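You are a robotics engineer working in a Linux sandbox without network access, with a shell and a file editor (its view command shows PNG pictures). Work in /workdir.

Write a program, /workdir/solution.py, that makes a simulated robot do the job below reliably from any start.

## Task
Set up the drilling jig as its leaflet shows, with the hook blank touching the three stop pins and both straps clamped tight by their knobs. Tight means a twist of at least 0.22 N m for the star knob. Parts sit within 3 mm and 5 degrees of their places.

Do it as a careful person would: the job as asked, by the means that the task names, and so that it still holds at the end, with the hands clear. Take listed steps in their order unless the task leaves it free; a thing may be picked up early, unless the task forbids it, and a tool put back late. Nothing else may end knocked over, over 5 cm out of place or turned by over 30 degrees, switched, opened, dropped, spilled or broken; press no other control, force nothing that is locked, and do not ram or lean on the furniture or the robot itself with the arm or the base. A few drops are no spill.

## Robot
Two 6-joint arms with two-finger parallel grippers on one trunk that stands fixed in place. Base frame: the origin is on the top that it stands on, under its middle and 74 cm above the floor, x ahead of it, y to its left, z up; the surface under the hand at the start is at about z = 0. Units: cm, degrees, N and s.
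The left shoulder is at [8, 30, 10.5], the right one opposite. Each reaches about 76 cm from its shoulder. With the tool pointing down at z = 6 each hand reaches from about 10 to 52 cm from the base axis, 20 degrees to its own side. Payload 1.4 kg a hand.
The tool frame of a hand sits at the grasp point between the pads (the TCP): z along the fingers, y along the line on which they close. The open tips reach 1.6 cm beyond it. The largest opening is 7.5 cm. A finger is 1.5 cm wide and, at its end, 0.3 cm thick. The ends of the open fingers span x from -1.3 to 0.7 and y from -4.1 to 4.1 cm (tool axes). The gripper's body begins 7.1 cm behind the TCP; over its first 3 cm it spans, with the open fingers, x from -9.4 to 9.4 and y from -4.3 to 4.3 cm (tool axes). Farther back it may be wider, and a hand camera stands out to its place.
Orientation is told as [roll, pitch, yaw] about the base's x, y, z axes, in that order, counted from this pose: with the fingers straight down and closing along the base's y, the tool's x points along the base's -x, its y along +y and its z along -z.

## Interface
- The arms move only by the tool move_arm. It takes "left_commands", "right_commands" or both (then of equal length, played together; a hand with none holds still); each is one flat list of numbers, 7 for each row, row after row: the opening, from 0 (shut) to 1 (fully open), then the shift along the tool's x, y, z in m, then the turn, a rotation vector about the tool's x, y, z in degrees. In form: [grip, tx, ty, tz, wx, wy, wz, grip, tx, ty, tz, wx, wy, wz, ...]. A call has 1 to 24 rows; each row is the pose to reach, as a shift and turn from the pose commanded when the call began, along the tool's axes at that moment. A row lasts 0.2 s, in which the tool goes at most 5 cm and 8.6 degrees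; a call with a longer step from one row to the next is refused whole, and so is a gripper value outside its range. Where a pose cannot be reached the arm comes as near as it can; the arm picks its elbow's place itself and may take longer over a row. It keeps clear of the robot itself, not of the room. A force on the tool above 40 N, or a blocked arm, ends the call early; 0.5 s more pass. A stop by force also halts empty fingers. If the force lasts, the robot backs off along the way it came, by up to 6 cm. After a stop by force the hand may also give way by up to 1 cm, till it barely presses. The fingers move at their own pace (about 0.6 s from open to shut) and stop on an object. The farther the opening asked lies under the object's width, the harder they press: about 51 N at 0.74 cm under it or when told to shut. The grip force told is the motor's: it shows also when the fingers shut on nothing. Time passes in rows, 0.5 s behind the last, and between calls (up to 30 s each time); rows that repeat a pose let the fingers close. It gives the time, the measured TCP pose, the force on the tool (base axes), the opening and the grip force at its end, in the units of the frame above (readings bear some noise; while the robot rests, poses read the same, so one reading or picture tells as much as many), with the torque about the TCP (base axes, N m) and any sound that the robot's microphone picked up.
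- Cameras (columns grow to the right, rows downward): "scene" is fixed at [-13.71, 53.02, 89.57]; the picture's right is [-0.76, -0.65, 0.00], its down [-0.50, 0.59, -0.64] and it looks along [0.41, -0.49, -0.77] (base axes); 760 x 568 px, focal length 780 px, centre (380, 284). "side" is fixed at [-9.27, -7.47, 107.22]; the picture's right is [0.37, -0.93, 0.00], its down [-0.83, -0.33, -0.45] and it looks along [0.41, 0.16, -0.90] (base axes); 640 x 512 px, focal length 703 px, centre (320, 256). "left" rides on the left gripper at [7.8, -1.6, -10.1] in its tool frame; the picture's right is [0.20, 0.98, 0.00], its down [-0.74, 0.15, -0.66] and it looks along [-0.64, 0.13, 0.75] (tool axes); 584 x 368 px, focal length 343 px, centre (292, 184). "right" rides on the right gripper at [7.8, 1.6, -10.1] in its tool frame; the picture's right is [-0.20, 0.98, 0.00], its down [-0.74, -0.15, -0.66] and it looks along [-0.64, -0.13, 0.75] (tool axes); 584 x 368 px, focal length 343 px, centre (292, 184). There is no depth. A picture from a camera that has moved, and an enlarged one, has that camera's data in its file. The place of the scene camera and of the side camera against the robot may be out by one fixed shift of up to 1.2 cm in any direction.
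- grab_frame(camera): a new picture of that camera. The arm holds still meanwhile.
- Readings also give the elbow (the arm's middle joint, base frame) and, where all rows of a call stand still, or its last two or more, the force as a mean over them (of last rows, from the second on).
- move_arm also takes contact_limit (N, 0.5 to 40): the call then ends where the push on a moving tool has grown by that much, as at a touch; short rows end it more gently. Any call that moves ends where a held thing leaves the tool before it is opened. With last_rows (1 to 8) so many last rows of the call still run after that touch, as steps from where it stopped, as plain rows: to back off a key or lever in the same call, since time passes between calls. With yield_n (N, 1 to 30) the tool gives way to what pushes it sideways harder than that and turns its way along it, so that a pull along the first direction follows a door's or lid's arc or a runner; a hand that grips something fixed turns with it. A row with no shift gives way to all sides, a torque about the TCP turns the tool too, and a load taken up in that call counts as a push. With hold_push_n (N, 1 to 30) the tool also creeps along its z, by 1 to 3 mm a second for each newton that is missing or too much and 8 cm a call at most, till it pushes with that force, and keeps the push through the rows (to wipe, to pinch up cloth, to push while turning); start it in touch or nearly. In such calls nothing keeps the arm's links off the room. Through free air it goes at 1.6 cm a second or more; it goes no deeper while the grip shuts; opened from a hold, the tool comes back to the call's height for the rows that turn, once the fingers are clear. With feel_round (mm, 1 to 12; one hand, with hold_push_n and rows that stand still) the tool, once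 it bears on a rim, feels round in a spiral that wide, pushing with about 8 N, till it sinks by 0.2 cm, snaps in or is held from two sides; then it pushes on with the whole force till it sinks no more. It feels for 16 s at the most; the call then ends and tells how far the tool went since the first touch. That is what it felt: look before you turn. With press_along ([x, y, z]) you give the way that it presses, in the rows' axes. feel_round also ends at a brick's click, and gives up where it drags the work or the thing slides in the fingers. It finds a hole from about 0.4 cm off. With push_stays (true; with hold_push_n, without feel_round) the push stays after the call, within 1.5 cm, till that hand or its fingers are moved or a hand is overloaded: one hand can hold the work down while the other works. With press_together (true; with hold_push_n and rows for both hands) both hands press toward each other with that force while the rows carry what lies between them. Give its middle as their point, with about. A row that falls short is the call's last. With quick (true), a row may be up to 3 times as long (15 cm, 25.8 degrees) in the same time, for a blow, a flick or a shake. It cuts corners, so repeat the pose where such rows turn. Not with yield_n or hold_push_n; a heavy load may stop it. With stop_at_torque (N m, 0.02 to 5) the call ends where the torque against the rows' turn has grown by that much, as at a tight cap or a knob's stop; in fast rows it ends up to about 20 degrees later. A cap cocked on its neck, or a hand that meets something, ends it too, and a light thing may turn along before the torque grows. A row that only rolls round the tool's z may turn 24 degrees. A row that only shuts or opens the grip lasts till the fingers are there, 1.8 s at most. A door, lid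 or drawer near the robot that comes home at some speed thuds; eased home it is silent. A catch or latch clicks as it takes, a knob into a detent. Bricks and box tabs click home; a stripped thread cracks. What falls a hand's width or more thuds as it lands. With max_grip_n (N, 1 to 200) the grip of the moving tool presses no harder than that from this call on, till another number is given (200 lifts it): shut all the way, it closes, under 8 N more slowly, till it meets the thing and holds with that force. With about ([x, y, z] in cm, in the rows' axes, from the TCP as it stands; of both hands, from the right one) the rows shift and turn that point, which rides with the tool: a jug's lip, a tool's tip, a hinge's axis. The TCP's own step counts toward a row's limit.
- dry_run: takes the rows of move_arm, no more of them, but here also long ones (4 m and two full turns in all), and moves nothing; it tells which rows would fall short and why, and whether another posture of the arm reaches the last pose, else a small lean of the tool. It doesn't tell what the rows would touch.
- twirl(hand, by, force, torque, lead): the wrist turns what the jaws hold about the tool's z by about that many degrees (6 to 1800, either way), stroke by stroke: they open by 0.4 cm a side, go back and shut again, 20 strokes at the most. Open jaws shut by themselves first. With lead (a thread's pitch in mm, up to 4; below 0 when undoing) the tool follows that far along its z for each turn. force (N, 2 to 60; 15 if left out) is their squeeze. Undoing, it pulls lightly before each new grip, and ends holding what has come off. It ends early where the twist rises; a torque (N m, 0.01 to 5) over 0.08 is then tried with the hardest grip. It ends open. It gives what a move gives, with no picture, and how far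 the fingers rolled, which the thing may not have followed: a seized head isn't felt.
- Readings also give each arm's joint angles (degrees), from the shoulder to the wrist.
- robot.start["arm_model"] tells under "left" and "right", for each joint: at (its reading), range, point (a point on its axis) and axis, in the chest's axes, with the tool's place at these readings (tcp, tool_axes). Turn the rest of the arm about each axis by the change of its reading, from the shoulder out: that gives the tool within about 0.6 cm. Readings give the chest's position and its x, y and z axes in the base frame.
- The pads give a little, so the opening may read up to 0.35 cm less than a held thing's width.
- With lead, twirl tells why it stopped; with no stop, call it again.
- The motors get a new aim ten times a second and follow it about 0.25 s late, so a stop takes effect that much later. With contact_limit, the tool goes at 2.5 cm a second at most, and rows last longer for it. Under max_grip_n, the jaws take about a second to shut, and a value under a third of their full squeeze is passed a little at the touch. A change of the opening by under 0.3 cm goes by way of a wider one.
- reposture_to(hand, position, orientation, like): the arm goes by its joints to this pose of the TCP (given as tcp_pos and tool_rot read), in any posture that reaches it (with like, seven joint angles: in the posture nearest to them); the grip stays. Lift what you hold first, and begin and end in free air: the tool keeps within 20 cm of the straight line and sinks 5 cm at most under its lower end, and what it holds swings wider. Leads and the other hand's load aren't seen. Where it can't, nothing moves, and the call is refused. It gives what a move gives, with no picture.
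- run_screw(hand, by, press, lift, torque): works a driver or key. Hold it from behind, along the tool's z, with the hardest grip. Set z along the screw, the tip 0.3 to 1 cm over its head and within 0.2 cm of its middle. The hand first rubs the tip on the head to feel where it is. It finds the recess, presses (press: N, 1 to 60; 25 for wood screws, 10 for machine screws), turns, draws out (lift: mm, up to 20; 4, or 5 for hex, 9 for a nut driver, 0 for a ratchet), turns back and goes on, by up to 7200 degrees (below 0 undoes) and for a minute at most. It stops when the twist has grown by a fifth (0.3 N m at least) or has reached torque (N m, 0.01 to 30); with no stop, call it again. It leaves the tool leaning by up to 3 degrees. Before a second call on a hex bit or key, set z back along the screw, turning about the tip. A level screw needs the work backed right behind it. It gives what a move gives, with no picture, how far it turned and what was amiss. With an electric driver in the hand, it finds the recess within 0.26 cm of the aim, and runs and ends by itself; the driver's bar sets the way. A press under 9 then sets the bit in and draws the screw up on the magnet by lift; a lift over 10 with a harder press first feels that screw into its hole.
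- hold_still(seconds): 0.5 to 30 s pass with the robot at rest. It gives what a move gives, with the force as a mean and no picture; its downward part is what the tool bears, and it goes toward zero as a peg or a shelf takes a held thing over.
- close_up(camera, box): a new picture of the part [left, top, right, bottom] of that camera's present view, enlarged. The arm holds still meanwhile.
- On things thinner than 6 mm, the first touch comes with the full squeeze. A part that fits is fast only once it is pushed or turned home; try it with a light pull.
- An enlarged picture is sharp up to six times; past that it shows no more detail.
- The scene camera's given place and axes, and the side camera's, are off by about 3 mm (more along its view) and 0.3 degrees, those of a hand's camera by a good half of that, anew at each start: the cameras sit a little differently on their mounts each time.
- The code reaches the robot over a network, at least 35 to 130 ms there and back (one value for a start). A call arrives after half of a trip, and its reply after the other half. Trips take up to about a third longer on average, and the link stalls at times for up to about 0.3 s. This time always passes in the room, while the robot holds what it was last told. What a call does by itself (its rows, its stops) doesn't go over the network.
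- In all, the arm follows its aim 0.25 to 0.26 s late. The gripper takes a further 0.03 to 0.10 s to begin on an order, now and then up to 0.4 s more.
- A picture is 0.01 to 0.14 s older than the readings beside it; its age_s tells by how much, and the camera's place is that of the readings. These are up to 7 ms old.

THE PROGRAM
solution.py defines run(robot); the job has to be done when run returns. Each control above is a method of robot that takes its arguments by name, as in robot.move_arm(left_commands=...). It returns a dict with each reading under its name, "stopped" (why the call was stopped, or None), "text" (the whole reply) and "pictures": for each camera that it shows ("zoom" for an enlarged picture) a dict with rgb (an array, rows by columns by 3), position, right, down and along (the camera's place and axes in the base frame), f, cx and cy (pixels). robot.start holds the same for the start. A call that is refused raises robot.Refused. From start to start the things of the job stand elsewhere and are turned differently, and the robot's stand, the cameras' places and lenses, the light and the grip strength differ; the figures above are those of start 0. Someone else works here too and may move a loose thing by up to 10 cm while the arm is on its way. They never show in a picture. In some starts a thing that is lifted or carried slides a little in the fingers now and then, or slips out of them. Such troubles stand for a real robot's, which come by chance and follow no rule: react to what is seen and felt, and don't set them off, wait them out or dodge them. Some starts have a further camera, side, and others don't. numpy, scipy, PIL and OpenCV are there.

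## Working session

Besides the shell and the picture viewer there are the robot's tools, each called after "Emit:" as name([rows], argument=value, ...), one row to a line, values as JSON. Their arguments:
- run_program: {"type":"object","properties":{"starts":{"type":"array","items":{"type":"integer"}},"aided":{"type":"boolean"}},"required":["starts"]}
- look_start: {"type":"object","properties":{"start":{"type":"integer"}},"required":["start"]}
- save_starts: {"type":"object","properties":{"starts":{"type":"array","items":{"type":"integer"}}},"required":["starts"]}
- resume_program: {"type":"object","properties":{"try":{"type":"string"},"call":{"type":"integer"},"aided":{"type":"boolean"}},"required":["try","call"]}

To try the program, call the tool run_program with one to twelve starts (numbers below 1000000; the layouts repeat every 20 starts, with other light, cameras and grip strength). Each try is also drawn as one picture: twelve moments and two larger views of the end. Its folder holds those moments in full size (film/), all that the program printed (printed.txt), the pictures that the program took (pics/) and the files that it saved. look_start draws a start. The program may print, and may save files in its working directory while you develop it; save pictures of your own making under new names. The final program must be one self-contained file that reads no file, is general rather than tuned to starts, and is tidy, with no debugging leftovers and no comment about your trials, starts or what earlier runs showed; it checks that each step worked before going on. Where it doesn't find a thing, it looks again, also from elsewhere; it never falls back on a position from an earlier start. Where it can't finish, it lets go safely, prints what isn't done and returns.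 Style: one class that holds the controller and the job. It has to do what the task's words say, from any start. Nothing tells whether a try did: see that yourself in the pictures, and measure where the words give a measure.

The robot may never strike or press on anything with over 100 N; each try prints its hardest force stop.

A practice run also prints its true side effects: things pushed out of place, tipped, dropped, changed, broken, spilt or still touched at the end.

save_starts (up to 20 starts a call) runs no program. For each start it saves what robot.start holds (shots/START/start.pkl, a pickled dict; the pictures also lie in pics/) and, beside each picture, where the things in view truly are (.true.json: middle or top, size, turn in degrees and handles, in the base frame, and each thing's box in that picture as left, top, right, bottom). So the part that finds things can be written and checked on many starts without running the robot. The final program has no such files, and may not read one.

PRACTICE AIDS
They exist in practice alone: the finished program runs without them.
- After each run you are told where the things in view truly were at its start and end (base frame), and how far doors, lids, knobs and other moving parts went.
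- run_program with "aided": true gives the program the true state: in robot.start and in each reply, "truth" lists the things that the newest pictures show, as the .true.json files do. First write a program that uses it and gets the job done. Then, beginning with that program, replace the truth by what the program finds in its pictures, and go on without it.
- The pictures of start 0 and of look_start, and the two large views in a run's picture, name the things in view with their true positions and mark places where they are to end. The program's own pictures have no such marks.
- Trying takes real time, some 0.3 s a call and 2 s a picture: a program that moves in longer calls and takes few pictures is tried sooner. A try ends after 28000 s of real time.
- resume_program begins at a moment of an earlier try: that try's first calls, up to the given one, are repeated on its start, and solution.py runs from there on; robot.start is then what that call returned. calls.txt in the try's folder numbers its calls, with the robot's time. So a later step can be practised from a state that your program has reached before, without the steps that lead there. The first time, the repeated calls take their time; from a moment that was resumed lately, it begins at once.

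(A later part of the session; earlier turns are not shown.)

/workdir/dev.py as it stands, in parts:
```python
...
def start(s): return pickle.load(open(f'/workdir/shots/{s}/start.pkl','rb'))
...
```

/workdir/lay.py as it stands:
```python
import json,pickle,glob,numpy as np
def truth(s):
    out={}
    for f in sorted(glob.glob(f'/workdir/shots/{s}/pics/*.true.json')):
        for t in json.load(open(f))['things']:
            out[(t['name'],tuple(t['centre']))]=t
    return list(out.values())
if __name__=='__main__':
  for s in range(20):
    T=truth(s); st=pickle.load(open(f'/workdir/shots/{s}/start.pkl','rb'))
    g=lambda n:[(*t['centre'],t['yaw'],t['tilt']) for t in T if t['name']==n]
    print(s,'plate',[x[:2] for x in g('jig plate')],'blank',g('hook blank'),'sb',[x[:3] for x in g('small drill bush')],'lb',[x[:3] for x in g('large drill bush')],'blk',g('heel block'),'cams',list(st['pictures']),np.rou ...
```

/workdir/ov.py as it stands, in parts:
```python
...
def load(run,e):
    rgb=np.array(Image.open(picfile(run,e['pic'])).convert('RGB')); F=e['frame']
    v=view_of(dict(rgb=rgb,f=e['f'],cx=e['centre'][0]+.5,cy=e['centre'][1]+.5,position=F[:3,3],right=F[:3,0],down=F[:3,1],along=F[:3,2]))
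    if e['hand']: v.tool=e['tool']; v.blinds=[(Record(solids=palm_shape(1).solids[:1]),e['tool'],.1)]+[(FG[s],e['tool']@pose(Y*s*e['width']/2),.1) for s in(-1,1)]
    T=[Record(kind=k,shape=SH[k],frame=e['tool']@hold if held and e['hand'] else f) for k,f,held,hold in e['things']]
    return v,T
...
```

View /workdir/tmp/a.png

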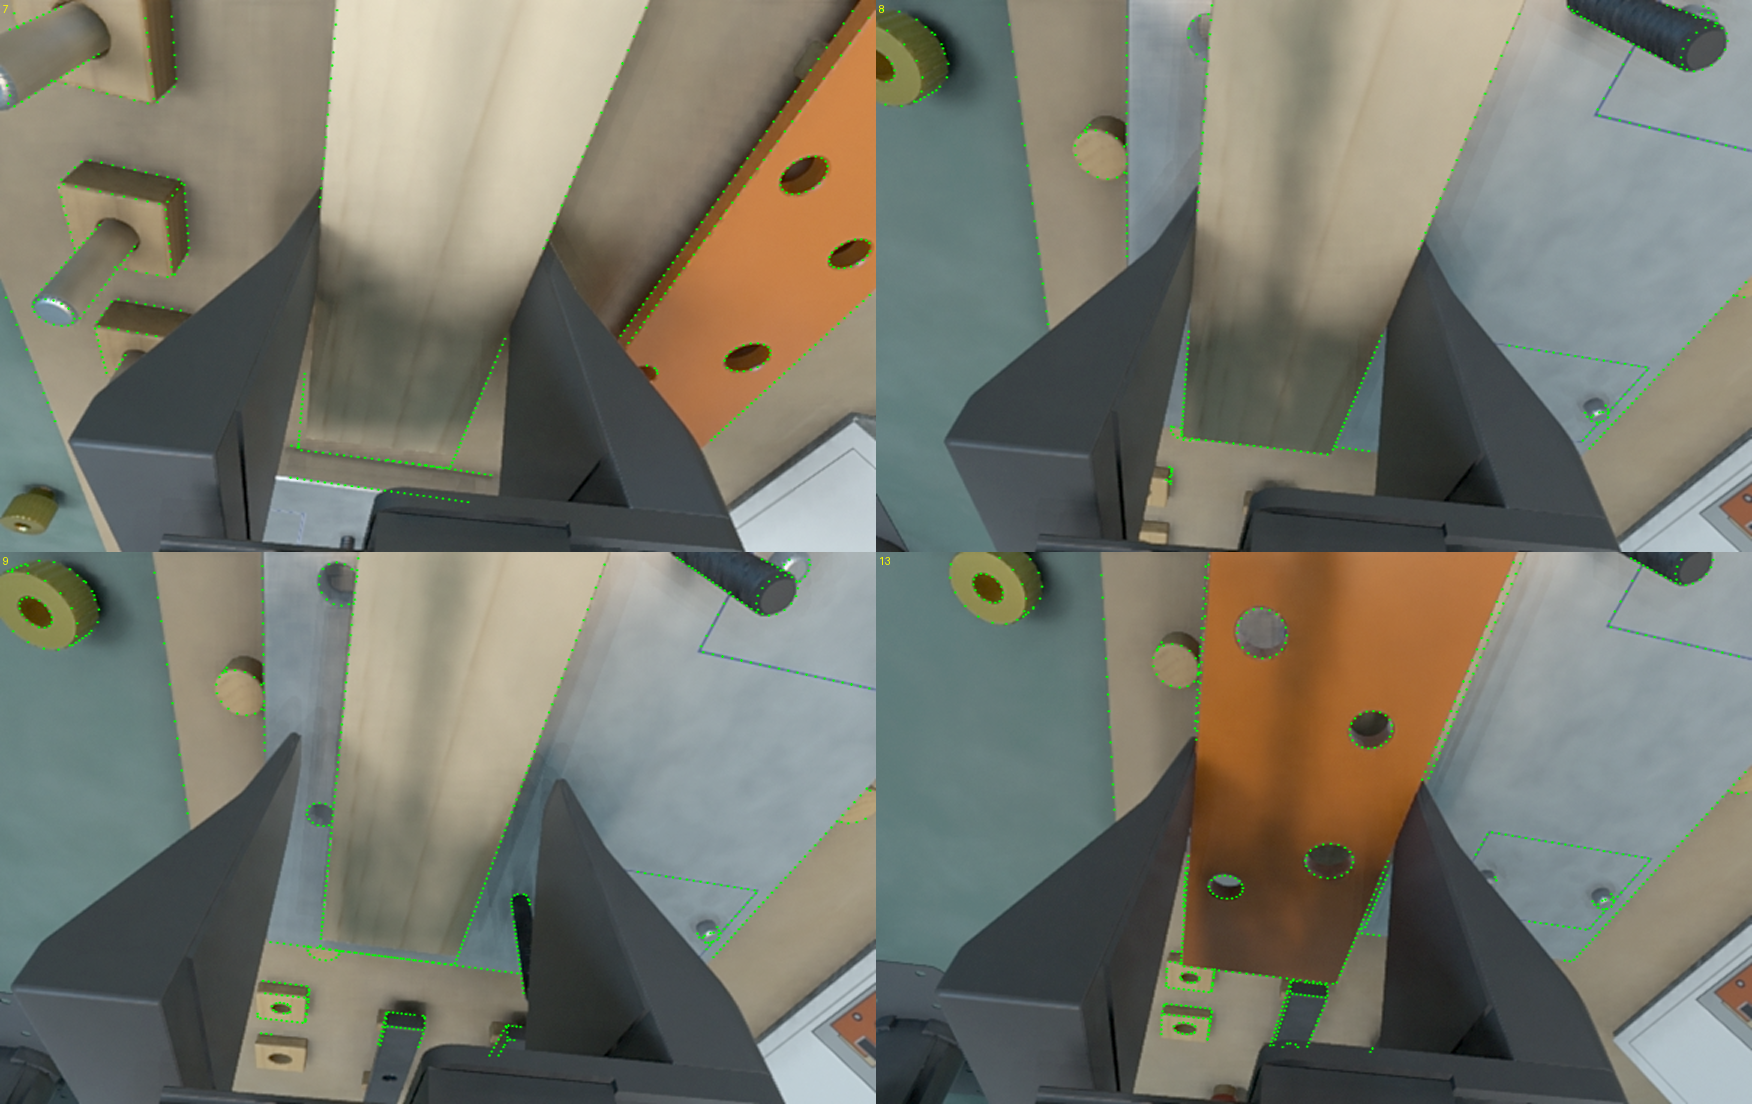

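```bash
cd /workdir && python3 - <<'E'
import pickle,numpy as np
s=pickle.load(open('shots/0/start.pkl','rb'))
print([k for k in s], {k:{a:(np.shape(b) if a=='rgb' else b) for a,b in p.items()} for k,p in s['pictures'].items()}['scene'])
E
ls runs/00[2-5]*/pics | head -60; cat $(ls runs/00[2-5]*/pics/*zoom*.json | head -1); python3 lay.py | cut -c1-330
```

```text
['stopped', 'text', 't', 'left_tcp_pos', 'left_tool_rot', 'left_wrist_force', 'left_wrist_torque', 'left_grip_width', 'left_finger_force', 'left_joint angles', 'left_elbow', 'right_tcp_pos', 'right_tool_rot', 'right_wrist_force', 'right_wrist_torque', 'right_grip_width', 'right_finger_force', 'right_joint angles', 'right_elbow', 'chest position', 'chest axes', 'pictures', 'arm_model'] {'position': array([-13.71,  53.02,  89.57]), 'right': array([-0.7632, -0.6461,  0.    ]), 'down': array([-0.4987,  0.5891, -0.6358]), 'along': array([ 0.4108, -0.4853, -0.7719]), 'f': 780.3, 'cx': 380.0, 'cy': 284.0, 'age_s': 0.11, 'rgb': (568, 760, 3)}
runs/002_start0/pics:
000_left.json
000_left.png
000_right.json
000_right.png
000_scene.json
000_scene.png
000_side.json
000_side.png
001_zoom.json
001_zoom.png
002_zoom.json
002_zoom.png
003_zoom.json
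003_zoom.png
004_zoom.json
004_zoom.png
005_zoom.json
005_zoom.png
006_zoom.json
006_zoom.png
007_zoom.json
007_zoom.png
008_zoom.json
008_zoom.png
009_zoom.json
009_zoom.png
010_zoom.json
010_zoom.png
011_zoom.json
011_zoom.png

runs/003_start0/pics:
000_left.json
000_left.png
000_right.json
000_right.png
000_scene.json
000_scene.png
000_side.json
000_side.png
002_left.json
002_left.png
004_left.json
004_left.png
006_left.json
006_left.png
009_left.json
009_left.png
011_left.json
011_left.png
013_left.json
013_left.png
016_left.json
016_left.png
018_left.json
018_left.png
020_left.json
020_left.png
064_left.json
{"position": [-9.27, -7.47, 107.22], "right": [0.3664, -0.9305, 0.0], "down": [-0.8333, -0.3281, -0.445], "along": [0.4141, 0.163, -0.8955], "f": 1452.1, "cx": 82.6, "cy": 528.5, "age_s": 0.122}0 plate [(34.7, 4.0)] blank [(34.5, 30.5, 2.2, -87.0, 0)] sb [(43.7, -13.4, 2.2)] lb [(17.8, 5.2, 1.0)] blk [(46.7, -20.4, 2.5, -56.0, 0), (49.7, -30.7, 2.5, -140.0, 0)] cams ['scene', 'right', 'left', 'side'] [-14.  53.  90.] 780 [39.67, 29.58, 11.52] [39.78, -29.55, 12.03]
1 plate [(34.8, 14.0)] blank [(34.5, 40.5, 2.2, -87.0, 0)] sb [(21.9, 6.6, 2.2)] lb [(41.7, -26.8, 2.2)] blk [(50.1, -18.4, 2.5, -58.0, 0), (17.3, -4.5, 1.9, 40.0, 9)] cams ['scene', 'right', 'left', 'side'] [-13.  77. 121.] 780 [39.77, 29.59, 11.45] [39.76, -29.57, 12.04]
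2 plate [(34.7, 9.0)] blank [(32.7, 35.6, 2.2, 102.0, 0)] sb [(19.9, -8.2, 1.0)] lb [(16.5, -3.0, 1.0)] blk [(48.6, -32.5, 2.5, 121.0, 0), (46.5, -18.1, 2.5, -128.0, 0)] cams ['scene', 'right', 'left', 'side'] [-26.  95. 102.] 780 [39.7, 29.54, 11.02] [39.81, -29.61, 12.98]
3 plate [(34.7, 14.0)] blank [(34.5, 40.5, 2.2, -87.0, 0)] sb [(25.1, -26.3, 2.2)] lb [(18.6, 17.1, 1.0)] blk [(47.0, -18.9, 2.5, 26.0, 0), (21.8, -19.3, 2.5, 12.0, 0)] cams ['scene', 'right', 'left', 'side'] [-14.  74. 120.] 780 [39.76, 29.58, 11.42] [39.77, -29.61, 12.08]
4 plate [(34.7, 4.0)] blank [(33.1, 38.6, 2.2, -88.0, 0)] sb [(40.2, -36.8, 2.2)] lb [(49.9, -33.5, 2.2)] blk [(57.8, -27.2, 2.5, 5.0, 0), (46.5, -21.3, 2.5, 170.0, 0)] cams ['scene', 'right', 'left', 'side'] [-4. 66. 81.] 624 [39.53, 29.57, 11.76] [39.56, -29.62, 12.32]
5 plate [(34.7, 4.0)] blank [(35.8, 31.7, 2.2, -83.0, 0)] sb [(21.1, 4.4, 2.2)] lb [(25.4, -18.4, 2.2)] blk [(46.1, -21.8, 2.5, 128.0, 0), (27.0, -41.2, 2.1, -39.0, 11)] cams ['scene', 'right', 'left', 'side'] [-2. 64. 75.] 679 [39.72, 29.62, 11.55] [39.75, -29.63, 12.07]
6 plate [(29.7, -1.0)] blank [(28.8, 33.6, 2.2, -68.0, 0)] sb [(45.9, -14.4, 2.2)] lb [(31.9, -46.4, 1.0)] blk [(43.0, -21.0, 2.5, -94.0, 0), (46.7, -34.6, 2.5, 146.0, 0)] cams ['scene', 'right', 'left', 'side'] [-20.  64. 120.] 780 [39.72, 29.59, 12.6] [39.92, -29.58, 12.66]
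7 plate [(34.7, 4.0)] blank [(31.8, 35.1, 2.2, -91.0, 0)] sb [(54.6, -29.6, 2.2)] lb [(18.4, 8.4, 1.0)] blk [(18.3, -20.3, 2.0, 24.0, 11), (48.3, -33.6, 2.5, -176.0, 0)] cams ['scene', 'right', 'left', 'side'] [-8. 48. 96.] 764 [39.63, 29.56, 11.59] [39.6, -29.6, 12.18]
8 plate [(34.7, 4.0)] blank [(33.0, 36.3, 2.2, 91.0, 0)] sb [(21.4, -35.7, 2.2)] lb [(17.5, -5.9, 1.0)] blk [(48.2, -19.7, 2.5, -82.0, 0), (46.1, -28.4, 2.5, -5.0, 0)] cams ['scene', 'right', 'left', 'side'] [-49.  89.  79.] 780 [39.7, 29.54, 11.53] [39.69, -29.62, 12.03]
9 plate [(34.7, 9.0)] blank [(33.1, 42.1, 2.2, 96.0, 0)] sb [(15.6, -10.2, 1.0)] lb [(33.6, -32.1, 2.2)] blk [(46.3, -10.4, 2.5, 128.0, 0), (48.6, -26.9, 2.5, 45.0, 0)] cams ['scene', 'right', 'left', 'side'] [62. 58. 91.] 580 [39.75, 29.57, 11.37] [39.68, -29.6, 12.04]
10 plate [] blank [(36.2, 9.7, 2.2, -86.0, 0)] sb [(30.5, -30.9, 2.2)] lb [(21.7, -58.8, 2.2)] blk [(47.4, -38.8, 2.5, 104.0, 0), (55.4, -51.0, 2.5, -133.0, 0)] cams ['scene', 'right', 'left', 'side'] [ 6. 36. 99.] 636 [39.77, 29.5, 11.49] [18.78, -62.84, 11.86]
11 plate [(34.7, 4.0)] blank [(34.2, 38.7, 2.2, 97.0, 0)] sb [(19.9, -25.9, 1.0)] lb [(18.6, 7.1, 1.0)] blk [(36.0, -41.1, 2.0, 99.0, 14), (51.8, -28.1, 2.5, -178.0, 0)] cams ['scene', 'right', 'left', 'side'] [-54.  78. 149.] 780 [39.59, 29.67, 11.56] [39.66, -29.61, 12.14]
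12 plate [(29.7, 4.0)] blank [(29.5, 30.5, 2.2, -87.0, 0)] sb [(41.6, -21.0, 2.2)] lb [(18.6, -40.8, 1.1)] blk [(52.1, -29.6, 2.5, 44.0, 0), (35.7, -38.2, 2.5, -81.0, 0)] cams ['scene', 'right', 'left', 'side'] [-14.  40.  93.] 780 [39.64, 29.57, 11.81] [39.7, -29.63, 12.08]
13 plate [(34.7, 4.0)] blank [(34.5, 30.5, 2.2, -87.0, 0)] sb [(45.1, -38.5, 2.2)] lb [(27.6, -23.0, 2.2)] blk [(48.1, -14.3, 2.5, 87.0, 0), (56.3, -26.3, 2.5, 79.0, 0)] cams ['scene', 'right', 'left', 'side'] [48. 65. 79.] 585 [39.73, 29.57, 11.47] [39.74, -29.62, 12.03]
14 plate [(34.7, 14.0)] blank [(34.5, 40.5, 2.2, -87.0, 0)] sb [(45.4, -8.3, 2.2)] lb [(41.6, -26.3, 2.2)] blk [(31.4, -31.0, 2.1, 147.0, 11), (56.0, -21.5, 2.5, -40.0, 0)] cams ['scene', 'right', 'left', 'side'] [-9.  0. 62.] 293 [39.79, 29.63, 11.64] [39.54, -29.58, 12.21]
15 plate [(34.7, 4.0)] blank [(34.5, 30.5, 2.2, -87.0, 0)] sb [(32.0, -38.6, 2.2)] lb [(16.4, -17.6, 1.0)] blk [(48.2, -12.4, 2.5, 94.0, 0), (45.4, -31.8, 2.5, 21.0, 0)] cams ['scene', 'right', 'left', 'side'] [43. 55. 89.] 558 [39.65, 29.58, 11.51] [39.68, -29.6, 12.07]
16 plate [(34.7, 4.0)] blank [(34.5, 30.5, 2.2, -87.0, 0)] sb [(51.2, -4.5, 2.2)] lb [(49.4, -14.3, 2.2)] blk [(45.2, -36.0, 2.5, 100.0, 0), (55.4, -26.1, 2.5, -57.0, 0)] cams ['scene', 'right', 'left', 'side'] [ 21.  75. 120.] 780 [39.84, 29.61, 11.38] [39.67, -29.59, 12.08]
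17 plate [(34.7, 14.0)] blank [(34.5, 40.5, 2.2, -87.0, 0)] sb [(23.3, -19.6, 2.2)] lb [(17.4, -10.4, 1.0)] blk [(48.0, -6.0, 2.5, -94.0, 0), (48.1, -23.9, 2.5, 74.0, 0)] cams ['scene', 'right', 'left', 'side'] [-19.  64.  83.] 740 [39.62, 29.55, 11.49] [39.81, -29.63, 12.01]
18 plate [(34.7, -6.0)] blank [(31.5, 27.7, 2.2, -94.0, 0)] sb [(27.4, -46.3, 2.2)] lb [(18.6, -5.2, 1.0)] blk [(16.7, -24.0, 1.3, -24.0, 0), (47.9, -40.3, 2.5, 117.0, 0)] cams ['scene', 'right', 'left', 'side'] [-17. -47.  94.] 682 [39.66, 29.62, 11.48] [39.69, -29.6, 12.06]
19 plate [(34.7, 4.0)] blank [(34.5, 30.5, 2.2, -87.0, 0)] sb [(22.1, -17.6, 2.2)] lb [(21.5, -33.0, 2.2)] blk [(49.1, -14.8, 2.5, -4.0, 0), (48.9, -30.7, 2.5, 162.0, 0)] cams ['scene', 'right', 'left', 'side'] [-17.  51.  87.] 727 [39.75, 29.55, 12.77] [39.84, -29.71, 12.73]
```

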